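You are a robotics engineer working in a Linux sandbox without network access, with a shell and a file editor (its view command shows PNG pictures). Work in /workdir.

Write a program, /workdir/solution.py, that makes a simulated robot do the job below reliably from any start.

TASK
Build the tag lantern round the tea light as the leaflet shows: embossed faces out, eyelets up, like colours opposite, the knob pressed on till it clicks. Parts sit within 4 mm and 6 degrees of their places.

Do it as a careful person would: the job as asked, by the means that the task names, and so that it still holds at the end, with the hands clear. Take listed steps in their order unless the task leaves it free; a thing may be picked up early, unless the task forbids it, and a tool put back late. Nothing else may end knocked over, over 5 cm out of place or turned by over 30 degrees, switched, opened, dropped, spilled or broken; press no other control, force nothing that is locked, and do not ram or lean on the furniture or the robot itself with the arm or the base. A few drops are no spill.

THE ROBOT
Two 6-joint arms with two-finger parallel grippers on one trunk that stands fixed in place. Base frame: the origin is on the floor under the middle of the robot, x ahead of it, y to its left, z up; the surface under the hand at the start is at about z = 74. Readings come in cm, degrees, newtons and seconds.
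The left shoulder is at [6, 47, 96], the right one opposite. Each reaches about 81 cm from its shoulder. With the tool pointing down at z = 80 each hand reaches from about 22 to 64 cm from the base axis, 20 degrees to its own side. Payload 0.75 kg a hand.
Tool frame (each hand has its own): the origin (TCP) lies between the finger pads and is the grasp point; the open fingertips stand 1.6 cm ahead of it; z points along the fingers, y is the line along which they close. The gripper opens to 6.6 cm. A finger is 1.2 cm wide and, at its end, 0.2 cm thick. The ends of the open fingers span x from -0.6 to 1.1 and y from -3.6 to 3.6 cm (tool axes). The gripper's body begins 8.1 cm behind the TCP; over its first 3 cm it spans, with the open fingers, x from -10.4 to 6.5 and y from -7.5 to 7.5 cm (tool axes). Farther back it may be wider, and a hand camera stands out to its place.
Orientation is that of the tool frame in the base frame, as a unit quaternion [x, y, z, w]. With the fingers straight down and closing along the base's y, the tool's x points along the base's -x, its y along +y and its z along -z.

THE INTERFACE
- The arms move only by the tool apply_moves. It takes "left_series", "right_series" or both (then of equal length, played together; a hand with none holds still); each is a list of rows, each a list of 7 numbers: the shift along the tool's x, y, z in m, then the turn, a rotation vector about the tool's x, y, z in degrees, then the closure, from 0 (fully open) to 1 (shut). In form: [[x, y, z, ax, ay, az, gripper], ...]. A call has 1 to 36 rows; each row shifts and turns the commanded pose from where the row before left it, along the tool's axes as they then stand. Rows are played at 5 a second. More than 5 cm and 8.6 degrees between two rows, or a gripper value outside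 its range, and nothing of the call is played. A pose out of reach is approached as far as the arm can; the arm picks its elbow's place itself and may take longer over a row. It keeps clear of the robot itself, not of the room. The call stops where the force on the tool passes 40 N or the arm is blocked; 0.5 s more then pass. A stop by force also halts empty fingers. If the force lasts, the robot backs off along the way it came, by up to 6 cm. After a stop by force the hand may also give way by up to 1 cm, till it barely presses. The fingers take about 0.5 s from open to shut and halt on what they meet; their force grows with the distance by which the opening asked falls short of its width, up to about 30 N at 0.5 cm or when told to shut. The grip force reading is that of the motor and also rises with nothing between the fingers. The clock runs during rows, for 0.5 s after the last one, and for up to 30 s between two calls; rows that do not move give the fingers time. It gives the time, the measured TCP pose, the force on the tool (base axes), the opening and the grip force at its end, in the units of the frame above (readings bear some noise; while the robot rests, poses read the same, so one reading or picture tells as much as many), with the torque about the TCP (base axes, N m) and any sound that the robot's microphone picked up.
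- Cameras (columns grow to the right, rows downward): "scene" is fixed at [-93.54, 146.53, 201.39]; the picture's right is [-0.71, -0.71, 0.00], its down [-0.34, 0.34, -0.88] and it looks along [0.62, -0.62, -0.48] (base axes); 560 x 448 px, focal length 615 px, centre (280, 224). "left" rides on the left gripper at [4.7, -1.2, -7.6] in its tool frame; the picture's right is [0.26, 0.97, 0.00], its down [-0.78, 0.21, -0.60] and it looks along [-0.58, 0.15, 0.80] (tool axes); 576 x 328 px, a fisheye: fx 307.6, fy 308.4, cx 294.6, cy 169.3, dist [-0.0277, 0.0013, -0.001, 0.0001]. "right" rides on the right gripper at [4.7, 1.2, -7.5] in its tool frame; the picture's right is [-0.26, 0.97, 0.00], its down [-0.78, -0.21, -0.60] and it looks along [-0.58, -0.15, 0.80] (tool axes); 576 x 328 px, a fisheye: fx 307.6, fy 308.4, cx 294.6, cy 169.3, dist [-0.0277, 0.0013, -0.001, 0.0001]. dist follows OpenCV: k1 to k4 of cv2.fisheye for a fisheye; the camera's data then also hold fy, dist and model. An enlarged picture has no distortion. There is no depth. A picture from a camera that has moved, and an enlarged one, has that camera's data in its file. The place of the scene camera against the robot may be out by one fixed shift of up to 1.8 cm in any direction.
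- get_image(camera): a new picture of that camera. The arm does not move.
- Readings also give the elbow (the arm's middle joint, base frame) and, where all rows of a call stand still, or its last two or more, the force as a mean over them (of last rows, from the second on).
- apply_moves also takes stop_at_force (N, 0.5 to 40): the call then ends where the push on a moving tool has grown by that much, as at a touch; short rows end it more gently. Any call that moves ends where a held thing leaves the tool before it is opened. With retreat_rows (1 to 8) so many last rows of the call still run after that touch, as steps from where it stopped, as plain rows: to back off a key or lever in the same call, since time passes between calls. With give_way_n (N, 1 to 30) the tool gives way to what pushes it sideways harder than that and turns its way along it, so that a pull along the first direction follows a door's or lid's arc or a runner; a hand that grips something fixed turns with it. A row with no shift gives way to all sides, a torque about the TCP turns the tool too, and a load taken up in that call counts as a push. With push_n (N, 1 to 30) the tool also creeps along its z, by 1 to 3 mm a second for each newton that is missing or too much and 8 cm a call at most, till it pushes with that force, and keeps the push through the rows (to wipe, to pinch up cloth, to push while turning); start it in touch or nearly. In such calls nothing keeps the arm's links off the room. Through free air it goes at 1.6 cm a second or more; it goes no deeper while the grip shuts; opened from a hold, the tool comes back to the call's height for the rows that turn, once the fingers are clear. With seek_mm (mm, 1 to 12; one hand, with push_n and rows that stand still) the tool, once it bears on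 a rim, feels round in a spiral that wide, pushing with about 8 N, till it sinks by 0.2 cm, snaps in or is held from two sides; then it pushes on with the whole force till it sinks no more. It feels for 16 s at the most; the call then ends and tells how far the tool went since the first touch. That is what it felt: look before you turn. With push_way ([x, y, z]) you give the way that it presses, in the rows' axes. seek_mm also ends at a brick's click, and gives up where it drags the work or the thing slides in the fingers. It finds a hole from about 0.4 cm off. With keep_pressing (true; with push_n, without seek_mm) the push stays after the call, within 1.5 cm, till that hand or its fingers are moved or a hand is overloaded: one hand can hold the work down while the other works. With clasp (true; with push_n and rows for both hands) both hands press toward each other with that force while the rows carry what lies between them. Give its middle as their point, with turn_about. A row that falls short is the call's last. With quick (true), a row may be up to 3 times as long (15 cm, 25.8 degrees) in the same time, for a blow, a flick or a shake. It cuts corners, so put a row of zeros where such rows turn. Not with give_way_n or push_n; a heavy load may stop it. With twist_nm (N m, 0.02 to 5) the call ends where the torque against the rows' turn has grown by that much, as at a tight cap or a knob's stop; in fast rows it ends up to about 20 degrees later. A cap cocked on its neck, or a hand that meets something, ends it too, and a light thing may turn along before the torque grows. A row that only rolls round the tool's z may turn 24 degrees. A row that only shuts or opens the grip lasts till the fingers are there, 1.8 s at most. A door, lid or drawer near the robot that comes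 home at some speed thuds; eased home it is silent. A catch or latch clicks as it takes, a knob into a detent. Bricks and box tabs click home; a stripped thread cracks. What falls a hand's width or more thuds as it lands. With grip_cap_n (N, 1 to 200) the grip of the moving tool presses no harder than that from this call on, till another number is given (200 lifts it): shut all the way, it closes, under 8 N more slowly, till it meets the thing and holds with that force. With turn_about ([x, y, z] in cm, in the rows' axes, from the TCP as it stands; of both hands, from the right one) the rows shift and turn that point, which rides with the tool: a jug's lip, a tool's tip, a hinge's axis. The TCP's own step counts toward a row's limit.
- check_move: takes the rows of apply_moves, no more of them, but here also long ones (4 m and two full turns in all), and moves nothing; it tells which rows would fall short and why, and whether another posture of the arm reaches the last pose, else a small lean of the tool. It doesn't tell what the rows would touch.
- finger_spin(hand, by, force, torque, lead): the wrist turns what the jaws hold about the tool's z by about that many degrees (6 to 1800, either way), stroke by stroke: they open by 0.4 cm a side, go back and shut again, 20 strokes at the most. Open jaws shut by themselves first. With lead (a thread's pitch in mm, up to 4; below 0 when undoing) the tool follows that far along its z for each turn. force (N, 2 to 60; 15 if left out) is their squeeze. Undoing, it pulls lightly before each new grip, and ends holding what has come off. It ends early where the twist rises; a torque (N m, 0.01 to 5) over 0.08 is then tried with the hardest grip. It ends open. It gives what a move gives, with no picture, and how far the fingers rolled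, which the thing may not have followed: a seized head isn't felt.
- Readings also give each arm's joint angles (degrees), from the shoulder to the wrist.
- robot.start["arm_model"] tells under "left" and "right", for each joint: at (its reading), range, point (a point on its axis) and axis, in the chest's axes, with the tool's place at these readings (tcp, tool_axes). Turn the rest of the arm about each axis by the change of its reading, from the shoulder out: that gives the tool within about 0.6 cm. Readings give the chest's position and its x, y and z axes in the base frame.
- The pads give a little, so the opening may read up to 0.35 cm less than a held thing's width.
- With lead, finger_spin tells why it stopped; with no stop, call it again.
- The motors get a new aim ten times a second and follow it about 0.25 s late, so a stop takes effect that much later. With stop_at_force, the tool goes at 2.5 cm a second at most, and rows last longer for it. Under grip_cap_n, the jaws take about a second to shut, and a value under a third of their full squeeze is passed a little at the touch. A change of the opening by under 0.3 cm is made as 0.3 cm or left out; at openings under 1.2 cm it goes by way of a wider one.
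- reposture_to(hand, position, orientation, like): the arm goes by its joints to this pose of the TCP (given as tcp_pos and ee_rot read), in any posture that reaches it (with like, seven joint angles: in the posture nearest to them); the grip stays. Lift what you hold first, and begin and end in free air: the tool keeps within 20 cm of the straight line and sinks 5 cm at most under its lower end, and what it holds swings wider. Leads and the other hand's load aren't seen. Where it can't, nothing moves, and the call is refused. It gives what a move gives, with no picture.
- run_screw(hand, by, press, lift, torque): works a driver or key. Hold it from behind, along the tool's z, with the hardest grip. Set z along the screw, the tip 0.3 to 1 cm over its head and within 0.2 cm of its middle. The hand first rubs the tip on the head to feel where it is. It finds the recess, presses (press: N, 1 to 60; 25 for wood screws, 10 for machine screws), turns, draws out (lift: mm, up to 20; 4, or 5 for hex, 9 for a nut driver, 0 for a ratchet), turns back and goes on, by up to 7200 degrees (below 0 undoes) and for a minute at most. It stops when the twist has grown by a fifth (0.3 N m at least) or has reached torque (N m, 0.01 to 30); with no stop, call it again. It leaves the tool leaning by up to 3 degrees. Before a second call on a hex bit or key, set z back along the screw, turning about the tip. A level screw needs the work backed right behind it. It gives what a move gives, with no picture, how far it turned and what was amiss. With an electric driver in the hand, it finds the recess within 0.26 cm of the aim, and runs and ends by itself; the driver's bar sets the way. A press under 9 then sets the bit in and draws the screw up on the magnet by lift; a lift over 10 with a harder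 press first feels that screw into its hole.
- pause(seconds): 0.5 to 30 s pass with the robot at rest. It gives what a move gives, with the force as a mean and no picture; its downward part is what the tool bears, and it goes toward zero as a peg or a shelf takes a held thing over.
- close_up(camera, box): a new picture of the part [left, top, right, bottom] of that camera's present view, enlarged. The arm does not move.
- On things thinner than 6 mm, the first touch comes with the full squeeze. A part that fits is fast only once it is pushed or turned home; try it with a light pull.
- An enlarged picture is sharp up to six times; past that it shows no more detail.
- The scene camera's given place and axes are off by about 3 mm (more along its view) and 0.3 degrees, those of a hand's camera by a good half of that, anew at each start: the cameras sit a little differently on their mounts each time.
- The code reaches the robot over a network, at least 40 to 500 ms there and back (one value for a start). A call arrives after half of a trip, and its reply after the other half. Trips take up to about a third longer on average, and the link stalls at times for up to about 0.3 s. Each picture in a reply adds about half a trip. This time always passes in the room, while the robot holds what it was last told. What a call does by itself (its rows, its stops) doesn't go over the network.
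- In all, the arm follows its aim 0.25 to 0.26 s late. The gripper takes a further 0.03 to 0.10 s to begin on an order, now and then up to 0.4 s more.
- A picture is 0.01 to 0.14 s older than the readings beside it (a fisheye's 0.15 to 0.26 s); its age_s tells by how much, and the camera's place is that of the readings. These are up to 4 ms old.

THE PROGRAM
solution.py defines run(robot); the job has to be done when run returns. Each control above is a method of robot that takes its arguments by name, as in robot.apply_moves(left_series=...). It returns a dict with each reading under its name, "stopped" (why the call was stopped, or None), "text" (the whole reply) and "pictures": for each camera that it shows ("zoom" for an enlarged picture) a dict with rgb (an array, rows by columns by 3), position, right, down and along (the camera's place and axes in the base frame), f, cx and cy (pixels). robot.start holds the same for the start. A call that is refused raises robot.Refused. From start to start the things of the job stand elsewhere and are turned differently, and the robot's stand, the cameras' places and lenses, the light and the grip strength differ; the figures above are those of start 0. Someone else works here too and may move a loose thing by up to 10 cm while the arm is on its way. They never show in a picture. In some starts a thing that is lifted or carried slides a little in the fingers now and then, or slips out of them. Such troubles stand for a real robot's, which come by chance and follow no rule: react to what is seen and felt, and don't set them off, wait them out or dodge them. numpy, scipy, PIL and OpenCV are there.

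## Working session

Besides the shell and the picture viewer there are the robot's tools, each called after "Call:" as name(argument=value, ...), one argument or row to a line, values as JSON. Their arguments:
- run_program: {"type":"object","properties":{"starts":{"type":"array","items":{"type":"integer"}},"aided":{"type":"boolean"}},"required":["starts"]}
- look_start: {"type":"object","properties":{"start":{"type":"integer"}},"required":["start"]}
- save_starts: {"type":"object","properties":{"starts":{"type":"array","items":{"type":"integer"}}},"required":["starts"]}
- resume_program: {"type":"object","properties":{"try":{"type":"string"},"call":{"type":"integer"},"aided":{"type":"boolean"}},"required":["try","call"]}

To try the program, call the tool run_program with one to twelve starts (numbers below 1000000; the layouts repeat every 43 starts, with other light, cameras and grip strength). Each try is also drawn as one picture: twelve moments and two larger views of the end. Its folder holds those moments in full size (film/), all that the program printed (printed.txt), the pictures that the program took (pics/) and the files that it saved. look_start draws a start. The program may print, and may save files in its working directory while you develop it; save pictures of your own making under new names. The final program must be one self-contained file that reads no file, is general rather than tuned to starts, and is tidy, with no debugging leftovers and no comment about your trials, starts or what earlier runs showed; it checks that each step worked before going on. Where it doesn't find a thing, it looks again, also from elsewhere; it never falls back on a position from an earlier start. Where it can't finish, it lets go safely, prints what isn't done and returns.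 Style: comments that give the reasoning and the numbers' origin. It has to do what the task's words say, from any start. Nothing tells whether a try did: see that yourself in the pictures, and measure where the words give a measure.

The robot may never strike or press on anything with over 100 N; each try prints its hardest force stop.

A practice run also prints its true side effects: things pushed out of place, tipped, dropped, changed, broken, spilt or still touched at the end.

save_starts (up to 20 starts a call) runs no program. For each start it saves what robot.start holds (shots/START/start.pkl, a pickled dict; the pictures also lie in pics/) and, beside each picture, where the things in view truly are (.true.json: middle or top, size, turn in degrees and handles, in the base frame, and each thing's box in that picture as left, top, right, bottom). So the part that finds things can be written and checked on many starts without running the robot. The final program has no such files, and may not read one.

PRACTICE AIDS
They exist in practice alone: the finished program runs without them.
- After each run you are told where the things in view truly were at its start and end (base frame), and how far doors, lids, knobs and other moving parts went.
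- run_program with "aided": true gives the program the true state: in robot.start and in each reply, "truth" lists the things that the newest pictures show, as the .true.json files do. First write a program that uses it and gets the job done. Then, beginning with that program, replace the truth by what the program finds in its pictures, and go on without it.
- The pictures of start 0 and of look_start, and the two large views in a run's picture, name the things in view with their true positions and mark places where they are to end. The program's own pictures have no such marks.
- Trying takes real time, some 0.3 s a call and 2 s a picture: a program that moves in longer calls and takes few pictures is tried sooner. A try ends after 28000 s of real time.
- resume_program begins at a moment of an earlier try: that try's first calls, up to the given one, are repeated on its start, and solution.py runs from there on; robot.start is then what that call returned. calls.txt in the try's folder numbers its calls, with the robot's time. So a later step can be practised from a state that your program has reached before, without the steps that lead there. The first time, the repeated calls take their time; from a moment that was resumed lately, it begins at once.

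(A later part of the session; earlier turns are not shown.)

```bash
cd /workdir; cat src/p60_job.py
```

```text
# ======================================================================================
# Grips and seats. A grip is the tool's pose in the part's frame.
# ======================================================================================

def tips(at, toward, lean, roll=0.0):
    """The tool's pose with the middle between the fingers' ends at a point."""
    return tool(at, toward, lean, roll) @ pose([-np.mean(FINGER_END[0]), 0, -FINGER_END[2]])


def low_tips(at, toward, lean):
    """The same with the fingers' lower corners at that point's height."""
    return tips(at + np.ptp(FINGER_END[0]) / 2 * np.sin(lean * RAD) * UP, toward, lean)


def foot_grips():
    """One finger in the recess, the other against a side or, if need be, a corner."""
    for side, lean, way in itertools.product(range(0, 360, 45), (0, 15, 30, 40), (90, -90)):
        outside = 5.0 if side % 90 == 0 else 7.0
        middle = heading(side) * (outside + 1.9) / 2 - (RECESS_DEPTH - 0.05) * UP
        yield (lean / 40) ** 2 + (side % 90 > 0), low_tips(middle, side + way, lean), outside - 1.9


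def tea_light_grips():
    for toward, lean in itertools.product(range(0, 360, 20), (0, 15, 30, 45)):
        yield abs(lean - 15) / 40, low_tips(1.05 * UP, toward, lean), 3.8


def post_grips():
    """The more the hand leans, the lower it must grip for its camera to see the post's lower end."""
    for toward, (lean, height) in itertools.product(range(0, 360, 90), ((10, 8.5), (20, 6.2), (30, 4.7), (40, 3.7))):
        yield abs(lean - 20) / 40, tool(height * UP, toward, lean), 1.6


def tag_grips():
    """By the faces, near the top, so that the fingers end between the posts."""
    for toward, lean, roll in itertools.product((90, -90), (0, 10, 20, 30), (0, 180)):
        if lean or not roll:
            yield lean / 30, tips((TAG_HEIGHT - 2.3) * UP + heading(toward) * lean / 40, toward, lean, roll), 0.2


def frame_grips():
    """Across one of the four bars."""
    for side, lean, way in itertools.product(range(0, 360, 90), (0, 15, 30, 40), (90, -90)):
        middle = 3.35 * heading(side) + heading(side + way) * lean / 60 + 0.25 * UP
        yield abs(lean - 15) / 50, low_tips(middle, side + way, lean), 2.3


def roof_grips():
    """By the cupola."""
    for toward, lean in itertools.product(range(0, 360, 90), (0, 10, 20, 30, 40)):
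        yield lean / 50, low_tips(2.2 * UP, toward, lean), 2.85


def knob_grips(leans=(0, 10, 20, 30)):
    """Across the ball, square to its axis; the fingers end 0.5 cm past its middle."""
    for toward, lean in itertools.product(range(0, 360, 30), leans):
        yield abs(wrap(lean, 180)) / 30, tips(0.2 * UP, toward, lean) @ pose([0, 0, 0.5]), 2.0


def resting(shape, R, spot):
    """The pose of a shape that is turned by R and lies on the ground with its middle over a spot."""
    middle, corners = R @ (shape.low + shape.high) / 2, shape.corners @ R.T
    return pose(spot - np.r_[middle[:2], corners[:, 2].min()], R)


def any_lean(grips, leans):
    """Grips at any of these leans, all at the same cost."""
    return lambda: ((0, *rest) for _, *rest in grips(leans))


# For laying a part down anew: its grips, and the tilts at which it may be let go, with their costs.
TURNING = {KNOB: (any_lean(knob_grips, range(-170, 181, 10)), {0: 0, 10: 0.5, 90: 5, 100: 5.5}),
           POST: (post_grips, {0: 0}), TEA_LIGHT: (tea_light_grips, {0: 0}),
           FRAME: (frame_grips, {0: 0}), ROOF: (roof_grips, {0: 0})}


def entering(seat, low, height, inset=0.0, tilt=0.0):
    """A part's pose on the way to its seat. Its point `low` is `height` above its place and drawn
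    `inset` toward the middle, and the part is tilted so that this point goes in first."""
    outward = np.sign(low) * [1, 1, 0]
    return seat @ pose(low - inset * outward + height * UP, turn(np.cross(UP, outward) * tilt)) @ pose(-low)


def spun(T, step):
    return [T @ upright((0, 0, 0), yaw) for yaw in range(0, 360, step)]


def in_view(arm, points):
    local = apply(inverse(arm.camera.world), points)
    pixels = project(arm.lens, local)
    return points[(local[:, 2] > 1) & ((pixels > 6) & (pixels < HAND_PICTURE - 6)).all(1)]


def outline(*bodies):
    return np.vstack([apply(body.world, body.shape.dots) for body in bodies])


def open_for(width):
    """Fingers that come at a part leave it 0.9 cm on either side."""
    return round(min(width + 1.8, 6.5), 1)


def stand_off(part, grip, opening):
    """How far behind a grip the open fingers are well clear of the part, though 1 cm out."""
    hand = make_hand(opening)
    return next((back for back in (6, 8, 10) if gap_between(hand, grip @ pose([0, 0, -back]), part.shape, np.eye(4)) > 1.6), 11)


# ======================================================================================
# Handling: taking a part, measuring it over its seat, letting go.
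# ======================================================================================

class Hands(Survey):
    def __init__(self, robot):
        super().__init__(robot)
        self.built, self.seats = [self.foot], {}
        self.worker = self.right  # the arm that last reached for something

    @property
    def landmarks(self):
        """What gives the lantern's place best: tags mirror their surroundings, and hide the tea light."""
        return [body for body in self.built if body.shape in (FOOT, POST, FRAME, ROOF)]

    def free_arms(self, usual):
        """The arms that may go on with a part: the one that holds it, or else both, the usual one first."""
        return [self.worker] if self.worker.held else [usual, self.other(usual)]

    def plan(self, arm, part, grips, seats, rise, without=()):
        """The grip, its width and the seat that suit best, or None. `seats` gives (cost, pose)
        pairs for a grip, and the part must come from `rise` above its seat."""
        obstacles = self.obstacles(arm, [part, *without])

        def options():
            for cost, grip, width in [(0, inverse(arm.pads.T @ part.T), arm.reading("opening"))] if arm.held else grips:
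                T, opening, shut = part.world @ grip, open_for(width), round(width, 1)
                taking = [] if arm.held else [(T, opening), (shifted(T, 4 * UP), shut),
                                              (T @ pose([0, 0, -stand_off(part, grip, opening)]), opening)]
                if taking and (T[2, 2] > -0.3 or not self.choose(arm, [(0, taking, True)], obstacles)):
                    continue
                for more, seat in seats(grip):
                    T, loose = seat @ grip, round(min(width + 1.2, 6.5), 1)
                    if T[2, 2] < -0.3:
                        leaving = [(T, loose), (T @ pose([0, 0, -5]), loose), (shifted(T, rise * UP), shut)]
                        yield cost + more, taking + leaving, grip, width, seat

        return self.choose(arm, options(), obstacles)

    def take(self, arm, part, grip, width):
        """Comes at a part along the fingers, looking twice on the way, and shuts them on it."""
        self.worker = arm
        arm.grip(open_for(width))
        far = stand_off(part, grip, open_for(width))
        # A tag hardly shows edge-on, so the first look at it is from before its face.
        aside = 4.0 * part.world[:3, 0] * (part.name == "tag")
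        self.travel(arm, shifted(part.world @ grip @ pose([0, 0, -far]), aside))
        on_board = part.parent is not None and part.parent.name == "board"
        views, free = [], [part, part.parent] if on_board else [part]
        part.doubt = np.array([0.05, 0.05, 0.02, 0.7, 0.7, 1.5] if on_board else [0.3, 0.3, 0.15, 2, 2, 3])
        for way, enough in (((far, far - 3.5), 0.35), ((0,), 0.2)):
            for view in views:  # so short a move is read to about 0.5 mm, which joins the views
                view.camera.parent.attach(arm.hand)
                view.camera.parent.doubt = np.array([0.05, 0.05, 0.05, 0.2, 0.2, 0.2])
            views.append(self.picture(arm, in_view(arm, outline(part)), 1.2))
            fit = Fit(views, [part], free + [view.camera.parent for view in views])
            fit.run() if len(views) == 1 else fit.search(0.3).polish()
            if Fit(views[-1:], [part], free).support()[0] < enough:
                raise Lost(part)
            arm.correct(arm.hand.T)
            arm.line(*[part.world @ grip @ pose([0, 0, -back]) for back in way])
        arm.settle(part.world @ grip, 0.1)
        if not width - 0.5 < arm.grip(0) < width + 0.35:
            raise Lost(part)
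        arm.hold(part, grip)

    def lift(self, arm):
        """Straight up, until the part is clear of its holder, in which it may rub."""
        part, obstacles = arm.held, self.obstacles(arm)
        rise = next((up for up in range(3, 14) if self.room([(part.shape, shifted(part.world, up * UP))], obstacles) > 0.5), 4)
        arm.line(shifted(arm.pose(), rise * UP), step=0.8, free=False)
        arm.line(shifted(arm.pose(), UP))

    def let_go(self, arm):
        arm.release()
        arm.grip(min(arm.reading("opening") + 1.3, 6.5))
        arm.line(arm.pose() @ pose([0, 0, -5]), step=1.0)

    def back_off(self, arm):
        """Out of whatever the hand was doing: upward with what it holds, else back along the open fingers."""
        if not arm.held:
            arm.grip(min(arm.reading("opening") + 1.5, 6.5))
        for _ in range(5):
            T = shifted(arm.pose(), 3 * UP) if arm.held else arm.pose() @ pose([0, 0, -4])
            if self.room(arm.bodies(), self.obstacles(arm)) > 2 or arm.posture(T) is None:
                return
            arm.line(T, step=0.8, free=False)

    def spare_spots(self, arm, part, radius, shun):
        """Free places to lay a part down, flat for 4 cm round, near it and at the arm's easiest reach.
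        A hand needs 13 cm to work round the lantern, and round whatever else is to be shunned."""
        disc = Shape().solid(round_stack((radius + 1, 0.3), (radius + 1, 3), sides=12), edges=False)
        obstacles, spots = self.obstacles(arm, [part]), []
        for x, y in itertools.product(np.arange(self.table_front + radius + 4, 60, 3), range(-47, 44, 3)):
            heights = {self.ground(point) for point in circle(min(radius + 1, 4), 0, (x, y), 8)}
            spot = np.array([x, y, max(heights)])
            if len(heights) == 1 and self.room([(disc, pose(spot))], obstacles, 0.1) > 0.1:
                crowding = sum(max(0, 13 + radius + 4 * (body is self.foot) - np.linalg.norm((spot - body.at)[:2]))
                               for body in (self.foot, *shun))
                reach = abs(np.linalg.norm((spot - arm.shoulder)[:2]) - 42)
                spots.append((np.linalg.norm(spot - part.at) / 3 + reach + 3 * crowding, spot))
        return [spot for _, spot in sorted(spots, key=lambda rated: rated[0])[:8]]

    def lay_anew(self, user, part, shun=()):
        """Lays a part where and how the arm that is to use it takes it more easily: upright if it will
        stand so, else lying with its lower end away from the shoulder, since a hand leans best that way."""
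        if part.name == "tag":
            return self.regrip_tag(user, part)
        grips, tilts = TURNING[part.shape]
        if part.shape is KNOB and not self.worker.held:  # it is round, so any grip whose closing line is level will do
            part.T = pose(part.at, turn([0, 0, bearing(part.T[:3, 2])]) @ turn([0, tilt_of(part.T), 0]))
        size = part.shape.high - part.shape.low
        spots = {tilt: self.spare_spots(user, part, np.linalg.norm(size if tilt else size[:2]) / 2, shun) for tilt in tilts}

        def seats(grip):
            level = turn([0, 0, 90 - bearing(grip[:3, 1])])
            for (tilt, cost), yaw, way in itertools.product(tilts.items(), range(0, 360, 30), (1, -1)):
                R = turn([0, 0, yaw]) @ turn([0, way * tilt, 0]) @ level
                for rank, spot in enumerate(spots[tilt] if tilt or way > 0 else []):
                    astray = abs(wrap(bearing(-R[:, 2]) - bearing(spot - user.shoulder))) * (tilt > 45)
                    yield cost + astray / 20 + rank / 20, resting(part.shape, R, spot)

        for arm in self.free_arms(user):
            plan = self.plan(arm, part, grips(), seats, 3)
            if plan:
                break
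        else:
            raise Trouble(f"no grip on the {part.name} is free and within reach")
        grip, width, seat = plan
        self.park(self.other(arm))
        if not arm.held:
            self.take(arm, part, grip, width)
            self.lift(arm)
        self.set_down(arm, seat)
        self.let_go(arm)
        if tilt_of(seat) < 1:
            part.T = upright([*part.at[:2], seat[2, 3]], yaw_of(part.T))
        elif not self.inspect(arm, part, part.middle[:2]):
            raise Lost(part)

    def regrip_tag(self, arm, tag):
        """A tag won't stand alone. If the grip on it is awkward it is set on its edge, where it leans on
        the loosened fingers while they turn upright along it, and shut again."""
        if not arm.held:
            raise Trouble("no grip on the tag is free and within reach")
        old = inverse(arm.pads.T @ tag.T)
        new = min((grip for cost, grip, _ in tag_grips() if cost == 0), key=lambda grip: np.linalg.norm(grip - old))
        seats = [(rank / 20, upright(spot, yaw)) for rank, spot in enumerate(self.spare_spots(arm, tag, 4, []))
                 for yaw in range(0, 360, 20)]
        plans = [(cost, [(shifted(seat @ grip, up * UP), 1.2) for grip in (old, new) for up in (0, 3)], seat) for cost, seat in seats]
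        seat, = self.choose(arm, plans, self.obstacles(arm)) or [None]
        if seat is None:
            raise Trouble("there is no place to take the tag anew")
        self.park(self.other(arm))
        self.set_down(arm, seat)
        arm.release()
        arm.grip(0.7)
        arm.line(seat @ new, step=0.4)
        if arm.grip(0) < 0.05:
            raise Lost(tag)
        arm.hold(tag, new)
        arm.line(shifted(arm.pose(), 3 * UP))

    def set_down(self, arm, seat):
        """Brings the held part to rest on the ground; the last 2.5 mm are the arm's doubt of its height."""
        self.travel(arm, arm.carrying(shifted(seat, 3 * UP)))
        arm.line(arm.carrying(shifted(seat, 0.4 * UP)), step=0.6)
        arm.line(arm.carrying(shifted(seat, -0.25 * UP)), step=0.25, free=False)

    def put_down(self, arm):
        """Sets a held part down just as it is held, on a free spot if there's a way to one."""
        part = arm.held
        if part is None:
            return
        for spot in self.spare_spots(arm, part, np.linalg.norm(part.shape.high - part.shape.low) / 2, []):
            with contextlib.suppress(Trouble):
                if arm.held:
                    self.set_down(arm, resting(part.shape, part.world[:3, :3], spot))
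                break
        self.let_go(arm)

    def pictures(self, arm, focus):
        """Two enlarged pictures: the focus with what surrounds it, and the focus alone."""
        wide = outline(*self.built, *[arm.held for arm in (self.left, self.right) if arm.held])
        wide = np.vstack([focus, wide[np.linalg.norm(wide - focus.mean(0), axis=1) < 9]])
        return [self.picture(arm, points) for points in (in_view(arm, wide), in_view(arm, focus)) if len(points) > 1]

    def watch(self, arm, focus, slant, azimuths, stations):
        """Sends the other hand to look at the focus, out of the way of this one's `stations`.
        From 20 cm, some 8 cm show between its fingers; the roof is wider."""
        other = self.other(arm)
        extra = [body for T in stations for body in arm.bodies(arm.reach(T))]
        sight = [(body.shape, body.world) for body in self.things if body is not self.foot] + arm.bodies()[:2]
        distance = 24 if arm.held.shape is ROOF else 20
        self.travel(other, self.viewpoint(other, focus, distance, slant, azimuths, extra, sight))

    def side_views(self, other, focus):
        """Pictures by the watching hand, laid on the lantern, which a touch may have shifted a little."""
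        views, foot = self.pictures(other, focus), self.foot
        foot.doubt = np.array([0.3, 0.3, 0, 0, 0, 1.2])
        free = [foot, other.hand] + [body for body in (self.frame, self.roof) if body in self.built]
        start, tries = [body.T for body in free], []
        for scale in (1.3, 3, 0.7, 5):
            Fit(views, self.landmarks, free[:2]).search(scale).run()
            tries.append((Fit(views, self.landmarks, free).polish().support()[0], [body.T for body in free]))
            put(free, start)
            if tries[-1][0] > 0.65:
                break
        share, poses = max(tries, key=lambda tried: tried[0])
        if share < 0.45:
            raise Lost(foot)
        put(free, poses)
        other.correct(other.hand.T)
        return views

    def measure(self, arm, base, focus, pushed=False):
        """Finds the held part against the `base` that is to take it, in the pictures of both hands.

        Posts stand all but straight, unless the part may have `pushed` them aside."""
        held, other, loose = arm.held, self.other(arm), [body for body in base if body is not self.foot]
        put(self.seats, self.seats.values())
        side, own = self.side_views(other, focus), self.pictures(arm, focus)
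        views, both = own + side, self.landmarks + [held]
        start = arm.hand.T, arm.pads.T
        for scale in (1, 3):  # the wider search is for a part that has slid in the fingers
            arm.hand.T, arm.pads.T = start
            Fit(own, [held], [arm.pads]).search(scale).search(0.3).polish()
            Fit(views, both, [arm.hand]).search(1.6).search(0.4)
            Fit(views, [held], [arm.pads]).search(0.7 * scale).polish()
            for body in loose:
                if pushed or body.shape is not POST:
                    Fit(views, [body], [body]).search(3 if pushed else 2).search(1).polish()
            fit = Fit(views, both, [arm.pads, arm.hand, other.hand] + loose).polish((6, 4, 3, 3))
            if fit.support(held)[0] > 0.45:
                arm.correct(arm.hand.T)
                return fit
        arm.hand.T, arm.pads.T = start
        raise Lost(held)

    def find_in_hand(self, arm):
        """The held part has swung in the fingers. The other hand looks at it from the side, and
        every pivot about the line on which they close is tried."""
        part, other = arm.held, self.other(arm)
        middle = np.array([0.3, 0, 0.8])  # of the pads
        pivots = [pose(middle, turn([0, angle, 0])) @ pose(-middle) for angle in range(-60, 61, 10)]
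        points = np.vstack([apply(arm.pose() @ pivot @ part.T, part.shape.dots) for pivot in pivots[3:10:3]])[::5]
        sight = [(body.shape, body.world) for body in self.things if body is not part]
        azimuths = bearing(arm.pose()[:3, 1]) + np.array([20, -20, 160, -160])
        self.travel(other, self.viewpoint(other, points, 26, 65, azimuths, sight=sight))
        views = [self.picture(hand, in_view(hand, points), 1.5) for hand in (arm, other)]
        start, tries = other.hand.T, []
        for pivot in pivots:
            arm.pads.T, other.hand.T = pivot, start
            share, count = Fit(views, [part], [arm.pads, other.hand]).search(2.5).run().support()
            tries.append((share * ramp(count, 20, 80), arm.pads.T))
        arm.pads.T, other.hand.T = max(tries, key=lambda tried: tried[0])[1], start

    def line_up(self, arm, goal, points, within):
        """Hovers 3 mm over a pose of the held part, so that a dip of the shoulder alone would bring
        its `points` there `within` so many cm along its x and y. Elbow and wrist stick and then jump
        by 1 or 2 mm: it takes some tries, and while the part goes in they had better rest."""
        grip, middle = arm.pads.T @ arm.held.T, points.mean(0)
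        z, point = apply(goal, middle)[2], apply(grip, middle)
        aim = arm.dipped(arm.reach(arm.carrying(goal)), point, z + 0.3)
        rested = False
        for attempt in range(24):
            joints = arm.joints()
            miss = apply(inverse(goal) @ arm.pose(arm.dipped(joints, point, z)) @ grip, points) - points
            high_enough = 0.1 < apply(arm.pose(), point)[2] - z < 0.6
            good = high_enough and (np.abs(miss[:, :2]) < np.add(within, 0.003 * attempt)).all()
            if good and rested:
                break
            rested = good
            arm.follow([joints if good else np.r_[aim[0], joints[1], aim[2:]] if high_enough else aim])

    def dip(self, arm, depth):
        """Lowers the held part by the shoulder alone."""
        point = (arm.pads.T @ arm.held.T)[:3, 3]
        joints = arm.joints()
        arm.follow([arm.dipped(joints, point, arm.held.at[2] - depth * part) for part in (0.25, 0.5, 0.75, 1)], free=False)
```

```bash
cd /workdir; cat src/p70_build.py src/p80_run.py
```

```text
# ======================================================================================
# Building the lantern.
# ======================================================================================

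# How a part goes in. `low` are its points that enter first and `depth` is how far they go below the
# rim; it counts as in once it is within `slack` of that. The other hand watches at `slant` from the
# vertical. Afterwards the part has `play` (cm and degrees, as a body's doubt) in its seat.
Joint = collections.namedtuple("Joint", "grips low depth slack slant play")
TAG_JOINT = Joint(tag_grips, box_corners((0,), (-2.7, 2.7), (0,)), POST_LENGTH - SOCKET_DEPTH, 0.45, 55,
                  (0.04, 0.06, 0.02, 0.4, 0.3, 0.5))
JOINTS = {
    TEA_LIGHT: Joint(tea_light_grips, circle(1.9, 0, sides=4), RECESS_DEPTH, 0.33, 60, (0.05, 0.05, 0.02, 0.3, 0.3, 0)),
    POST: Joint(post_grips, square(0.8, 0), SOCKET_DEPTH, 0.7, 58, (0.02, 0.02, 0.02, 0.5, 0.5, 0.7)),
    PINK_TAG: TAG_JOINT,
    TEAL_TAG: TAG_JOINT,
    FRAME: Joint(frame_grips, np.array(CORNERS), PIN_LENGTH, 0.35, 70, (0.15, 0.15, 0.03, 0.3, 0.3, 1.0)),
    ROOF: Joint(roof_grips, square(2.1, -SPIGOT_DEPTH), SPIGOT_DEPTH, 0.4, 70, (0.15, 0.15, 0.03, 0.3, 0.3, 1.5)),
    KNOB: Joint(knob_grips, np.array([[0, 0, -1.1]]), PIN_LENGTH, 0.4, 75, (0.03, 0.03, 0.1, 0.5, 0.5, 0)),
}

# These go in by one corner: drawn in, it finds the hole even when 2 mm off, and pushed to the wall
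# it guides the rest. Waypoints are (that corner's height over the rim, inset, tilt).
FUNNELS = {
    TEA_LIGHT: [(0.3, 0.15, 10), (-0.18, 0.15, 10), (-0.2, -0.1, 10), (-0.45, -0.1, 2), (-0.7, 0, 0)],
    POST: [(0.3, 0.25, 8), (-0.25, 0.25, 8), (-0.3, -0.1, 8), (-0.6, -0.12, 5), (-1.1, -0.12, 1), (-1.9, -0.1, 0)],
    ROOF: [(0.3, 0.25, 4), (-0.2, 0.25, 4), (-0.25, -0.1, 4), (-0.6, -0.1, 1), (-1.25, 0, 0)],
}


def clear_height(part):
    """How far over its seat a part is 1.1 cm clear of the rim, or for a tag, of the posts' pins."""
    return JOINTS[part.shape].depth + 1.1 + PIN_LENGTH * (part.name == "tag")


class Builder(Hands):
    def build(self):
        self.survey()
        self.bring_foot_near()
        self.set_tea_light()
        self.set_posts()
        self.set_tags()
        self.set_frame()
        self.set_roof()
        self.set_knob()

    def undone(self):
        needed = collections.Counter({"tea light": 1, "post": 4, "tag": 4, "frame": 1, "roof": 1, "knob": 1})
        missing = needed - collections.Counter(part.name for part in self.built)
        return [f"{name} ({count} to go)" for name, count in missing.items()] + ["the knob's click"]

    def clear_hands(self):
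        """Parks both hands; what one still holds is first laid down on a free spot."""
        for arm in sorted((self.right, self.left), key=lambda arm: arm.held is None):
            for step in (self.put_down, self.park):
                try:
                    step(arm)
                except Trouble as trouble:
                    print(f"Clearing the {arm.side} hand: {trouble}.")

    def building_place(self, without=()):
        """Where both arms reach every side of the lantern: near the table's front, a little to the
        right, since the right arm must stand upright over the tags. The way there must be free."""
        foot = self.foot
        others = [body for body in self.things if body not in (foot, *without)]
        front = max(35.0, self.table_front + 6)
        places = [foot.T] + [upright((front + dx, y, foot.at[2]), yaw_of(foot.T) + wrap(yaw - yaw_of(foot.T), 90))
                             for dx, y, yaw in itertools.product((0, 2, 4, 7, 10), range(-8, 5), (-5, 10, 25))]

        def cost(T):
            x = max(T[0, 3], front)
            return (((x - front) / 2.5) ** 2 + ((T[1, 3] + 6 + 0.4 * (x - 35)) / 3) ** 2
                    + (wrap(yaw_of(T) - 10, 90) / 15) ** 2 - 0.7 * (T is foot.T))

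        return next((T for T in sorted(places, key=cost) if self.foot_can_slide(T, others)), foot.T)

    def foot_can_slide(self, goal, others):
        """Whether the foot passes these things with 1 cm to spare, or as much as it has now."""
        others = [(body.shape, body.world) for body in others]
        need = min(1.0, self.room([(FOOT, self.foot.T)], others, -9) - 0.1)
        return all(self.room([(FOOT, between(self.foot.T, goal, part))], others, need) >= need for part in np.linspace(1, 0.1, 10))

    def clear_site(self):
        """Lays aside the loose parts that keep the foot more than 1.5 cm from its best place."""
        loose = {self.roof: self.right, self.tea_light: self.left, self.frame: self.left}
        best = self.building_place(loose)

        def is_aside(part):
            return not self.worker.held and self.foot_can_slide(best, [part])

        for part, arm in loose.items():
            if np.linalg.norm(difference(self.building_place(), best)[:2]) > 1.5 and not is_aside(part):
                if self.knob not in self.things:  # nothing may be laid on it
                    with contextlib.suppress(Trouble):
                        self.find(self.right, self.knob)
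                self.keep_trying(arm, part, lambda: is_aside(part) or self.lay_anew(arm, part, [Body(best)]))

    def bring_foot_near(self):
        foot = self.foot
        for _ in range(5):
            self.clear_site()
            goal = self.building_place()
            if goal is foot.T:
                return
            seats = [(4 * (1 - part), between(foot.T, goal, part)) for part in (1, 0.5)]
            for arm in (self.right, self.left):
                plan = self.plan(arm, foot, foot_grips(), lambda _: seats, 4)
                if plan:
                    break
            else:
                return
            grip, width, seat = plan
            self.park(self.other(arm))
            try:
                self.take(arm, foot, grip, width)
                arm.line(seat @ grip, step=1.0, free=False)
                self.let_go(arm)
            except Trouble as trouble:
                print(f"foot: {trouble}; looking again")
                arm.release()
                self.back_off(arm)
            self.find_lantern(arm)

    def find_lantern(self, arm):
        """Looks where the foot now stands, with all that is built on it; it always lies flat on the table."""
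        foot, look = self.foot, LOOKS[FOOT]
        believed = foot.T = upright([*foot.at[:2], TABLE_Z + FOOT_HEIGHT], yaw_of(foot.T))
        foot.doubt = np.array([1.0, 1.0, 0, 0, 0, 6])
        height = outline(*self.built)[:, 2].max() - foot.at[2]
        round_about = [(make_blocks(((-13, 13), (-13, 13), (-3, height))), believed)]
        for swing in (0, 30, -30):
            azimuth = bearing(foot.at - arm.shoulder) + swing
            self.travel(arm, self.viewpoint(arm, outline(foot), 27 + height / 2, 42, [azimuth], round_about, []))
            overview = self.overview(arm)
            score = patches([overview], look.test, look.width, [look.height])
            for place in [foot.at[:2]] + peaks(score * (np.linalg.norm(GRID - foot.at[:2], axis=-1) < 16), 2):
                view, tries = self.picture(arm, outline(*self.built) + [*(place - foot.at[:2]), 0], 3), []
                for yaw in (0, 15, -15, 30, -30, 45):
                    foot.T = upright([*place, believed[2, 3]], yaw_of(believed) + yaw)
                    tries.append((Fit([view], self.landmarks, [foot]).search(1.3).run().support()[0], foot.T))
                foot.T, hand = max(tries, key=lambda tried: tried[0])[1], arm.hand.T
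                share, count = Fit([view], self.landmarks, [foot, arm.hand]).run().support()
                if share * ramp(count, 20, 60) > ENOUGH_SUPPORT:
                    foot.T = foot.T @ upright((0, 0, 0), -90 * round(wrap(yaw_of(foot.T) - yaw_of(believed)) / 90))
                    return
                foot.T, arm.hand.T = believed, hand
        raise Lost(foot)

    def set_tea_light(self):
        self.fit(self.left, self.tea_light, self.foot, spun(pose(-RECESS_DEPTH * UP), 20), [self.foot])

    def set_posts(self):
        """The far sockets come first, so that no post stands in the hand's way."""
        shoulder = self.left.shoulder
        sockets = sorted(CORNERS, key=lambda corner: -np.linalg.norm(apply(self.foot.T, corner) - shoulder))
        for corner in sockets:
            seats = spun(pose(corner - SOCKET_DEPTH * UP), 90)
            # Posts that were stood aside go first. One that is far off may suit only a nearer socket.
            spare = sorted((post for post in self.posts if post not in self.built),
                           key=lambda post: (post.parent is not None, post.at[1]))
            post = next((post for post in spare if self.plan_fitting(self.left, post, self.foot, seats)), spare[0])
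            self.fit(self.left, post, self.foot, seats, [self.foot])

    def set_tags(self):
        """Pink first, as in the leaflet. The second of a colour goes opposite the first."""
        sides = [0, 90, 180, 270]
        for kind in (PINK_TAG, TEAL_TAG):
            allowed = sides
            pair = [tag for tag in self.tags if tag.shape is kind]
            for tag in sorted(pair, key=lambda tag: -np.linalg.norm(tag.at - self.right.shoulder)):
                if tag not in self.built:
                    self.fit(self.right, tag, self.foot, [upright(PITCH * heading(side), side) for side in allowed], self.posts)
                side = round(yaw_of(tag.T) / 90) % 4 * 90
                sides, allowed = [other for other in sides if other != side], [(side + 180) % 360]

    def set_frame(self):
        self.fit(self.left, self.frame, self.foot, spun(pose((POST_LENGTH - SOCKET_DEPTH) * UP), 90), self.posts)

    def set_roof(self):
        self.fit(self.right, self.roof, self.frame, spun(pose(FRAME_HEIGHT * UP), 90), [self.frame])

    def set_knob(self):
        self.forget(self.knob)  # with the tags gone, it shows better which end has the hole
        self.fit(self.right, self.knob, self.roof, spun(pose((CUPOLA_TOP + 1.1) * UP), 30), [self.roof])
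        for _ in range(5):
            if self.link.clicked:
                return
            try:
                self.press_knob(self.right)
            except Trouble as trouble:
                print(f"knob: {trouble}; trying again")
                self.back_off(self.right)
        if not self.link.clicked:
            raise Trouble("the knob is on its pin but has not clicked")

    def press_knob(self, arm):
        """With the shut fingertips, since between them it would slide at about the 15 N that it needs.
        The push grows by some 1.5 N a step, until the click or well short of the robot's 40 N limit."""
        knob, top = self.knob, apply(self.knob.world, 1.1 * UP)
        toward = min(range(-180, 180, 30), key=lambda way: abs(wrap(way - bearing(top - arm.shoulder))))
        self.park(self.other(arm))
        self.travel(arm, tips(top + 3.5 * UP, toward, 0))
        arm.grip(0)
        for height in (1.0, 0.4):
            fit = Fit(self.pictures(arm, outline(knob)), self.landmarks + [knob], [arm.hand]).search(2).run()
            if fit.support(self.roof)[0] < 0.4:
                raise Lost(self.roof)
            arm.correct(arm.hand.T)
            arm.line(tips(top + height * UP, toward, 0))
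        arm.settle(tips(top + 0.4 * UP, toward, 0), 0.12)
        arm.line(tips(top - 0.2 * UP, toward, 0), step=0.3, free=False)
        joints = arm.joints()
        for depth in np.arange(0.8, 6.5, 0.3):
            stopped = arm.bear_down(joints, depth)["stopped"]
            slid = np.linalg.norm(difference(arm.pose(), arm.pose(joints))[:2]) > 0.5
            if self.link.clicked or stopped or slid or arm.reading("contact_force")[2] > 33:
                break
        arm.bear_down(arm.joints(), 0)
        arm.line(shifted(arm.pose(), 4 * UP), step=0.8, free=False)

    def fit(self, arm, part, parent, seats, base):
        """Brings a part to one of its `seats`, which are given in the frame of the `parent`."""
        self.keep_trying(arm, part, lambda: self.place(arm, part, parent, seats, base))

    def keep_trying(self, arm, part, step):
        """Repeats a step with a part, which lies on this arm's side, until it tells that it has worked."""
        trouble = None
        for _ in range(12):
            try:
                if trouble:
                    self.recover(part, trouble)
                trouble = None
                if part not in self.things:
                    self.find(arm, part)
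                if step():
                    return
            except Trouble as new:
                print(f"{part.name}: {new}; trying again")
                trouble = new
        raise Trouble(f"the {part.name} could not be put in its place")

    def place(self, usual, part, parent, seats, base):
        """One go at it, from wherever the part is, and by the other arm if the usual one can't;
        tells whether the part then sits in its seat."""
        joint, self.link.clicked = JOINTS[part.shape], False
        arms = self.free_arms(usual)
        for arm in arms:
            plan = self.plan_fitting(arm, part, parent, seats)
            if plan:
                break
        else:
            self.make_way(arms[0], part, parent, seats)
            return False
        grip, width, chosen = plan
        seat = Body(inverse(parent.world) @ chosen, parent=parent)
        self.park(self.other(arm))
        if not arm.held:
            self.take(arm, part, grip, width)
            self.lift(arm)
        self.insert(arm, joint, seat, [body for body in base if np.linalg.norm((body.at - seat.at)[:2]) < 5])
        self.let_go(arm)
        part.attach(parent)
        if not (self.link.clicked or self.confirm(arm, part, seat)):
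            return False
        part.T, part.doubt, self.seats[part] = seat.T, np.array(joint.play, float), seat.T
        self.built.append(part)
        return True

    def plan_fitting(self, arm, part, parent, seats, without=()):
        offers = [(0, parent.world @ seat) for seat in seats]
        return self.plan(arm, part, JOINTS[part.shape].grips(), lambda _: offers, clear_height(part) + 1.6, without)

    def make_way(self, arm, part, parent, seats):
        """No grip suits both ends of the way. If spare posts are in the hand's way they are stood
        aside, so that the leaflet's order is kept; else the part itself is laid anew."""
        spare = [post for post in self.posts if post in self.things and post not in self.built + [part]]
        for count in range(1, 0 if arm.held else 4):
            for posts in itertools.combinations(spare, count):
                if self.plan_fitting(arm, part, parent, seats, posts):
                    return self.lay_anew(self.left, posts[0], [part] + [post for post in spare if post is not posts[0]])
        self.lay_anew(arm, part)

    def recover(self, part, trouble):
        """Backs off, lays down what is held in vain, and looks for whatever was lost."""
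        lost, arm = trouble.part if isinstance(trouble, Lost) else None, self.worker
        if isinstance(trouble, Slipped):
            self.link.call("pause", seconds=3)  # it may still roll
        self.back_off(arm)
        if arm.held is not part:
            self.put_down(arm)
        if lost is self.foot:
            self.park(arm)
            self.find_lantern(self.other(arm))
        elif lost and lost is arm.held:
            self.find_in_hand(arm)
        elif lost in self.things:
            self.forget(lost)
            self.find(arm, lost)

    def aim(self, seat, base):
        """The seat's pose; posts lean a little in their sockets, and what goes on them must follow their tops."""
        posts = [post for post in base if post.shape is POST]
        if not posts:
            return seat.world
        tops = np.array([apply(post.T, POST_LENGTH * UP)[:2] for post in posts]) @ [1, 1j]
        sockets = np.array([PITCH * np.sign(post.T[:2, 3]) for post in posts]) @ [1, 1j]
        shift, yaw = tops.mean() - sockets.mean(), np.angle(np.vdot(sockets - sockets.mean(), tops - tops.mean()))
        return self.foot.world @ pose(seat.T[:3, 3] + [shift.real, shift.imag, 0], turn([0, 0, yaw / RAD]) @ seat.T[:3, :3])

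    def insert(self, arm, joint, seat, base):
        """Measures the held part over its seat and puts it in; after a miss it lifts it and measures anew."""
        part = arm.held
        focus = self.focus(part, seat, joint)
        clear = clear_height(part)

        def station(height):
            return arm.carrying(self.aim(seat, base) @ pose(height * UP))

        self.travel(arm, station(clear + 1.3))
        arm.line(station(clear))
        # The watching hand must see what the other can't: a tag's face and edge, and along the line that closes on the knob.
        azimuths = {"tag": yaw_of(seat.world) + np.array([45, 135, -45, -135]),
                    "knob": bearing(station(0)[:3, 1]) + np.array([0, 180])}.get(part.name)
        stations = [station(height) for height in (0, joint.depth, clear + 3)]
        self.watch(arm, focus, joint.slant, azimuths, stations)
        for misses in range(8):
            if azimuths is None and misses in (2, 4, 6):  # a view measures poorly along its own line, so try another
                with contextlib.suppress(Trouble):
                    last = bearing(seat.at - self.other(arm).camera.at)
                    self.watch(arm, focus, joint.slant, [last - 35, last + 35], stations)
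            self.measure(arm, base, focus)
            try:
                if self.enter(arm, joint, seat, base, focus, misses):
                    return
            except Slipped:
                return  # it may have dropped right in; the pictures will tell
            arm.line(shifted(arm.pose(), (clear - 0.5 - self.height(part, seat)) * UP), step=0.4, free=False)
        raise Trouble(f"the {part.name} won't go in")

    def height(self, part, seat):
        return part.at[2] - seat.at[2]

    def enter(self, arm, joint, seat, base, focus, misses):
        """One try at the last centimetres; tells whether the part went down into its seat."""
        if arm.held.shape in FUNNELS:
            return self.ease_in(arm, joint, seat, base, focus, misses)
        return (self.slide_in if arm.held.name == "tag" else self.lower_on)(arm, joint, seat, base, focus)

    def ease_in(self, arm, joint, seat, base, focus, misses):
        """The corner toward the shoulder goes in first: that tilt brings the wrist nearer. The joints'
        friction may swallow the push to the wall, so that grows by 0.7 mm with each miss."""
        part, more = arm.held, 0.07 * min(misses, 3)
        low = min(joint.low.round(6), key=lambda point: np.linalg.norm(apply(seat.world, point) - arm.shoulder))

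        def stations():
            return [arm.carrying(entering(seat.world, low, joint.depth + over, inset - more * (inset < 0), tilt))
                    for over, inset, tilt in FUNNELS[part.shape]]

        arm.line(stations()[0])
        self.measure(arm, base, focus)
        arm.settle(stations()[0], 0.05, point=apply(arm.pads.T @ part.T, low))
        arm.line(*stations()[1:], step=0.25, free=False)
        return self.height(part, seat) < joint.slack

    def pass_rim(self, arm, joint, seat, base, focus, within, depth):
        """Lines the part up over the rim, measures it again from there, and dips it `depth` deep."""
        def rim():
            return self.aim(seat, base) @ pose(joint.depth * UP)

        arm.line(arm.carrying(shifted(rim(), max(0.4, self.height(arm.held, seat) - joint.depth - 0.5) * UP)))
        arm.line(arm.carrying(shifted(rim(), 0.3 * UP)), free=False)
        self.measure(arm, base, focus)
        self.line_up(arm, rim(), joint.low, within)
        self.dip(arm, self.height(arm.held, seat) - joint.depth + depth)
        short = self.height(arm.held, seat) - joint.depth + depth
        if depth / 2 < short < depth - 0.15:
            self.dip(arm, short + 0.3)  # 3 mm more, or 2 N: it follows if only the shoulder's friction held it back
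        return joint.depth - self.height(arm.held, seat) > depth / 2

    def slide_in(self, arm, joint, seat, base, focus):
        """A tag has 0.6 mm to spare across its grooves and 1 mm along, and is checked twice on its way.
        With a corner on a post it would swing in the fingers, which shows right after the dip. Beside a
        groove it can still go down by splaying the posts, and would wedge 1 cm over the foot; 7 cm in,
        such posts stand 5 mm too far apart at the top, and still have play in their sockets."""
        tag = arm.held

        def runs_true():
            self.measure(arm, base, focus, pushed=True)
            tops = np.array([apply(inverse(tag.world) @ post.world, (POST_LENGTH - 1) * UP)[:2] for post in base])
            return tilt_of(tag.world) < 4 and np.abs(tops[:, 0]).max() < 0.22 and np.ptp(tops[:, 1]) < 2 * PITCH + 0.27

        if not (self.pass_rim(arm, joint, seat, base, focus, (0.035, 0.08), 0.8) and runs_true()):
            return False
        arm.line(arm.carrying(self.aim(seat, base) @ pose((joint.depth - 2.5) * UP)), step=0.3, free=False)
        arm.line(arm.carrying(seat.world @ pose((joint.depth - 7) * UP)), step=0.5, free=False)
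        if not runs_true():
            return False
        arm.line(arm.carrying(seat.world @ pose(0.1 * UP)), step=0.4, free=False)
        return self.height(tag, seat) < joint.slack + 0.2

    def lower_on(self, arm, joint, seat, base, focus):
        """The pins' cones find the frame's holes from 2.5 mm off, the knob's from 1.3 mm. A part that
        comes to rest on a tip is nudged a few times, too lightly to shift the lantern."""
        part = arm.held
        self.pass_rim(arm, joint, seat, base, focus, (0.05, 0.05), 0.5)
        for _ in range(5):
            if self.height(part, seat) < joint.depth - 0.25:
                arm.line(arm.carrying(self.aim(seat, base) @ pose(-0.15 * UP)), step=0.25, free=False)
                break
            arm.line(arm.carrying(self.aim(seat, base) @ pose((joint.depth - 0.4) * UP)), free=False)
        return self.height(part, seat) < joint.slack or self.link.clicked

    def focus(self, part, seat, joint):
        """Points round the rim that the part must pass."""
        rim = joint.low[0, 2] + joint.depth
        wide = {"tag": (0.8, 3.9), "frame": (3.9, 3.9), "roof": (4.0, 4.0), "tea light": (2.2, 2.2)}.get(part.name, (1.4, 1.4))
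        return apply(seat.world, box_corners(*[np.linspace(-half, half, int(half) + 2) for half in wide], (rim + 0.05, rim + 2.2)))

    def confirm(self, arm, part, seat):
        """Whether the part, let go, sits in its seat: that explains the pictures as well as any pose
        near by, or else the best pose is within 3 mm and 4 degrees of it."""
        other, points, shares = self.other(arm), outline(part), []
        views = self.side_views(other, points) + self.pictures(arm, points)
        Fit(views, self.landmarks, [arm.hand]).run()
        for T, doubt in ((seat.T, JOINTS[part.shape].play), (part.T, (0.25, 0.25, 0.25, 2.5, 2.5, 2.5))):
            part.T, part.doubt = T, np.array(doubt, float)
            Fit(views, [part], [part]).run()
            shares.append(Fit(views, self.landmarks + [part], [part, arm.hand, other.hand]).polish().support(part)[0])
        if max(shares) < 0.35:
            raise Lost(part)
        # Of a tag in its grooves only the top shows well, and that but to 6 mm. One that has
        # missed a groove is 9 mm aside (half a post and half a tag), or wedged 1 cm too high.
        is_tag = part.name == "tag"
        top = pose(TAG_HEIGHT * UP * is_tag)
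        miss = inverse(seat.world @ top) @ part.world @ top
        miss[2, 3] = max(miss[2, 3], 0)  # it can't have sunk into its seat
        askew = max(tilt_of(miss) * (not is_tag), abs(yaw_of(miss)) * (part.shape not in (TEA_LIGHT, KNOB)))
        return shares[0] > max(0.6, 0.95 * shares[1]) or (np.linalg.norm(miss[:3, 3]) < 0.3 + 0.35 * is_tag and askew < 4)


def run(robot):
    builder = Builder(robot)
    try:
        builder.build()
        print("The lantern is built.")
    except Trouble as trouble:
        print(f"Stopped: {trouble}. Not done: {', '.join(builder.undone())}.")
    builder.clear_hands()
```

```bash
cd /workdir; cat dev/dev.py dev/full.py dev/make.sh dev/summ.sh; ls runs | tail -30
```

```text
"""instrumentation for the src program"""
from load import *
import load, io, traceback, os
LOG=open('log.txt','w'); CALLS=open('moves.txt','w'); NC=[0]; T0=time.time(); TRUTH={}; NSAVE=[0]; SAVE=[True]
def log(*a): print('%4d %4.0fs'%(NC[0],time.time()-T0),*a,file=LOG,flush=True)
def save(name,ims,cols=None,sc=1.):
    if not SAVE[0]: return
    NSAVE[0]+=1; sheet(ims,cols or min(len(ims),4),sc,out='v%04d_%03d_%s.jpg'%(NC[0],NSAVE[0],name.replace(' ','')))
_call=Link.call
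def call(self,control,**kw):
    NC[0]+=1; r=_call(self,control,**kw)
    for t in r.get('truth') or []:
        L=TRUTH.setdefault(t['name'],[]); L[:]=[u for u in L if ('post' in t['name'] or 'tag' in t['name']) and 'board' not in t['name'] and np.linalg.norm(np.subtract(u['centre'],t['centre']))>2]+[t]
    if 'time_s' in r:
        side='left' if 'left_series' in kw else 'right'
        print(NC[0],control,side,len(kw.get(side+'_series',[])),{k:v for k,v in kw.items() if 'series' not in k},'t',r['time_s'],r[side+'_tcp_pos'],'q',r[side+'_joint angles'],'F',r[side+'_contact_force'],'op',r[side+'_opening'],'STOP '+str(r['stopped']) if r['stopped'] else '',[l for l in r['text'].split('\n') if not l.startswith(('time_s','left_','right_','chest','truth','left joints allow','right joints allow'))],file=CALLS,flush=True)
    return r
Link.call=call
MID={'foot':-1.1,'tea light':1.8,'frame':.5,'roof':1.575,'knob':0,'post':6.7,'tag':5.4}
def err(part):
    key={'post':'grooved','tag':'pierced','roof':'copper'}.get(part.name,part.name); c=apply(part.world,[0,0,MID[part.name]])
    ts=[t for n,L in TRUTH.items() if key in n for t in L]
    s='%s at %s yaw %.0f tilt %.1f'%(part.name,c,yaw_of(part.world),tilt_of(part.world))
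    if not ts: return s
    t=min(ts,key=lambda t:np.linalg.norm(c-t['centre']))
    return s+' | err %s yaw %.0f true tilt %s'%(c-t['centre'],wrap(yaw_of(part.world)-t['yaw'],90),t['tilt'])
def after(cls,name):
    def deco(g):
        f=getattr(cls,name)
        def w(self,*a,**k):
            r=f(self,*a,**k); g(self,r,*a,**k); return r
        setattr(cls,name,w)
    return deco
LAST=[None]
@after(Fit,'polish')
def _(self,r,*a,**k): LAST[0]=self
def show(name,F=None,sc=1.):
    F=F or LAST[0]; save(name,[overlay(v,F.targets) for v in F.views],sc=sc)
@after(Survey,'examine')
def _(self,r,arm,part,place,*a): log('  examine',part.name,place,'share %.2f'%r[0]); save('ex_'+part.name,[overlay(r[1],[part])])
@after(Survey,'solve_offsets')
def _(self,r,s):
    if len(s)==6: log('offsets',self.left.offsets,self.right.offsets,'misfit %.1f'%r,err(self.foot))
@after(Survey,'inspect')
def _(self,r,arm,part,place): log('inspect',r,np.array(LAST[0].support()),err(part)); show('in_'+part.name)
@after(Survey,'find_board')
def _(self,r,*a): log('board',[round(LAST[0].support(p)[0],2) for p in r],err(r[0]),err(r[-1])); show('board')
@after(Survey,'overlook')
def _(self,r,*a): save('over',[v.rgb[::-1,::-1,::-1].clip(0,255).astype('u1') for v in r])
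SEAT=[None]
def before(cls,name):
    def deco(g):
        f=getattr(cls,name)
        def w(self,*a,**k):
            g(self,*a,**k); return f(self,*a,**k)
        setattr(cls,name,w)
    return deco
def grip_text(G):
    z=G[:3,2]; return 'lean %.0f toward %.0f x %s'%(np.arccos(np.clip(-z[2],-1,1))/RAD,bearing(z),G[:3,0])
@after(Hands,'plan')
def _(self,r,arm,part,*a):
    if r is None: log('plan NONE',part.name); dump(f'fail_{NC[0]}_plan',self); return
    log('plan',arm.side,part.name,'pick',grip_text(part.world@r[0]),'seat',grip_text(r[2]@r[0]),r[2][:3,3],'tilt',round(tilt_of(r[2])),'q',*[q.round() for q in (arm.posture(part.world@r[0]),arm.posture(r[2]@r[0])) if q is not None])
@before(Builder,'recover')
def _(self,part,trouble):
    log('!! RECOVER',part.name,repr(trouble),[f'{f.name}:{f.lineno}' for f in traceback.extract_tb(trouble.__traceback__) if f.name!='w'])
    checkpoint(self,'rec%d'%NC[0])
    if isinstance(trouble,Lost): log('   support',np.array(LAST[0].support())); show('lost')
@after(Arm,'bear_down')
def _(self,r,j,d): log('  bear %.1f'%d,difference(self.pose(),self.pose(j)),'F',self.reading('contact_force'),self.reading('ft_torque'),r['stopped'] or '',[l for l in r['text'].split('\n') if 'heard' in l])
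@after(Hands,'take')
def _(self,r,arm,part,*a): log('took',np.array(LAST[0].support()),'open',arm.reading('opening'),'F',arm.reading('contact_force'),err(part))
@before(Arm,'settle')
def _(self,T,within=0,*a,**k):
    if within==.1: show('take'); log('  at grip',np.array(LAST[0].support()),err(LAST[0].targets[0]))
@after(Arm,'settle')
def _(self,r,T,within=0,tries=0,point=(0,0,0)): log('  settled',(apply(self.pose(),point)-apply(T,point))*10,'mm')
@before(Builder,'insert')
def _(self,arm,joint,seat,base): SEAT[0]=(seat,base,joint,arm.held)
def rel(self):
    seat,base,joint,part=SEAT[0]; e=inverse(self.aim(seat,base))@part.world
    return 'rel %s %s'%(e[:3,3]-[0,0,joint.depth],turn_of(e).round(1))
@after(Hands,'measure')
def _(self,F,arm,base,*a,**k):
    log('  measure',rel(self),*(['grooves',np.array([apply(inverse(arm.held.world)@p.world,(POST_LENGTH-1)*UP)[:2] for p in base]).round(2).tolist()] if arm.held.name=='tag' else []),'own/side',*['%.2f/%d'%Fit(vs,[arm.held],[arm.pads]).support() for vs in ([v for v in F.views if v.camera is arm.camera],[v for v in F.views if v.camera is not arm.camera])],'sup',[round(F.support(b)[0],2) for b in F.targets],'pads',arm.pads.T[:3,3],turn_of(arm.pads.T).round(1),'tops',[(apply(b.T,POST_LENGTH*UP)[:2]-PITCH*np.sign(b.T[:2,3])).round(2).tolist() for b in base if b.shape is POST]); show('m_'+arm.held.name,F)
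@after(Arm,'line')
def _(self,r,*poses,**k):
    if k.get('free',True)==False: log('  touchy line miss',difference(self.pose(),poses[-1]),'F',self.reading('contact_force'),r['stopped'] or '')
@after(Builder,'confirm')
def _(self,r,arm,part,seat):
    e=inverse(seat.world)@part.world; log('confirm',r,e[:3,3],turn_of(e).round(1),np.array(LAST[0].support(part)),err(part)); show('c_'+part.name)
@after(Hands,'line_up')
def _(self,r,arm,goal,points,within):
    grip=arm.pads.T@arm.held.T; m=points.mean(0); z=apply(goal,m)[2]; pt=apply(grip,m)
    log('  lined up',((apply(inverse(goal)@arm.pose(arm.dipped(arm.joints(),pt,z))@grip,points)-points)[:,:2]*10).round(1).tolist(),rel(self))
@after(Hands,'dip')
def _(self,r,arm,d): log('  dipped',rel(self),'F',arm.reading('contact_force'))
@after(Hands,'side_views')
def _(self,r,*a): log('  side %.2f'%LAST[0].support()[0],err(self.foot))
KD=[]
@after(Arm,'play')
def _(self,r,*a,**k):
    q=self.joints(); c=self.kinematics.solve(self.command,q)
    if c is None or r['stopped']: return
    T,P,A=self.kinematics.chain(q); F=np.array(self.reading('contact_force')); M=np.array(self.reading('ft_torque'))
    KD.append(np.r_[self.side=='left',c-q,np.cross(A,(T[:3,3]-P)/100)@F+A@M])
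    if len(KD)%20==0: np.save('kd.npy',KD)
@after(Builder,'find_lantern')
def _(self,r,arm): log('foot',np.array(LAST[0].support()),err(self.foot))
@after(Builder,'building_place')
def _(self,r,*a): log('place',bool(a),r[:2,3],round(yaw_of(r)),r is self.foot.T)
@after(Builder,'fit')
def _(self,r,arm,part,*a): checkpoint(self,'%02d'%len(self.built))
SHAPES={k:v for k,v in vars(load).items() if isinstance(v,Shape)}
class P(pickle.Pickler):
    def persistent_id(self,o):
        if isinstance(o,Link): return 'link'
        if isinstance(o,Shape):
            for k,v in SHAPES.items():
                if v is o: return k
def checkpoint(cell,name):
    with open(f'cp_{name}.pkl','wb') as f: P(f).dump((NC[0],cell))
    log('== checkpoint',name)
def dump(name,cell,*extra):
    with open(f'{name}.pkl','wb') as f: P(f).dump(({k:v for k,v in cell.link.readings.items() if k not in('pictures','truth')},cell,extra))
def offline(path):
    class R: start={}
    link=Link(R)
    class U(pickle.Unpickler):
        def persistent_load(self,k): return link if k=='link' else SHAPES[k]
    link.readings,cell,extra=U(open(path,'rb')).load(); return cell,extra
def dump_on_trouble(cls,name):
    f=getattr(cls,name)
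    def w(self,*a,**k):
        try: return f(self,*a,**k)
        except Trouble as t:
            log('!!',name,t)
            try: dump(f'fail_{NC[0]}_{name}',self,[list(x) if hasattr(x,'__next__') else x for x in a],k)
            except Exception as e: log('no dump',e)
            raise
    setattr(cls,name,w)
for n in ('travel','viewpoint'): dump_on_trouble(Cell,n)
def restore(robot,path):
    link=Link(robot)
    class U(pickle.Unpickler):
        def persistent_load(self,k): return link if k=='link' else SHAPES[k]
    NC[0],cell=U(open(path,'rb')).load(); return cell

@after(Survey,'find_mount')
def _(self,r,arm): log('mount',arm.side,np.array(LAST[0].support()),(inverse(LAST[0].start[0])@arm.mount)[:3,3])
@after(Hands,'find_in_hand')
def _(self,r,arm):
    F=Fit(LAST[0].views,[arm.held],[arm.pads,self.other(arm).hand]); F.search(2).run(); log('in hand',np.array(F.support()),arm.pads.T[:3,3],turn_of(arm.pads.T).round(1),err(arm.held)); show('inhand',F)
@after(Survey,'look_again')
def _(self,r,arm,part): log('look again',r,np.array(LAST[0].support()),err(part)); show('again')
@after(Hands,'set_down')
def _(self,r,arm,seat): log('set down',err(arm.held),'F',arm.reading('contact_force'))
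import sys; sys.path.insert(0,'/workdir/dev')
from dev import *
def run(robot):
    try:
        c=Builder(robot); c.build(); c.clear_hands(); log('ALL DONE')
    except Exception: log(traceback.format_exc())
#!/bin/bash
cat /workdir/src/p*.py > /workdir/solution.py; cd /workdir; python -m py_compile solution.py && wc -l solution.py; rm -rf __pycache__
#!/bin/bash
# summary of a run
for d in /workdir/runs/$1_start*; do echo "== $(basename $d): $(grep -c 'confirm True' $d/log.txt) in; $(tail -2 $d/log.txt | grep -v '^$' | tail -1 | cut -c1-110); measures $(grep -c ' measure ' $d/log.txt)"; grep -h "RECOVER\|confirm False\|plan NONE" $d/log.txt | cut -c1-${2:-130} | head -${3:-6}; grep -h -o "^[0-9]* .*heard: [a-z]*" $d/moves.txt | awk '{printf "%s:%s ",$1,$NF}'; echo; done
034_start58
034_start63
034_start68
035_start27
035_start28
035_start29
036_start101
036_start109
036_start115
036_start132
036_start27
036_start28
036_start29
036_start50
036_start69
036_start74
036_start88
036_start95
037_start109
037_start113
037_start114
037_start115
037_start133
037_start140
037_start146
037_start151
037_start158
037_start27
037_start88
037_start93
```

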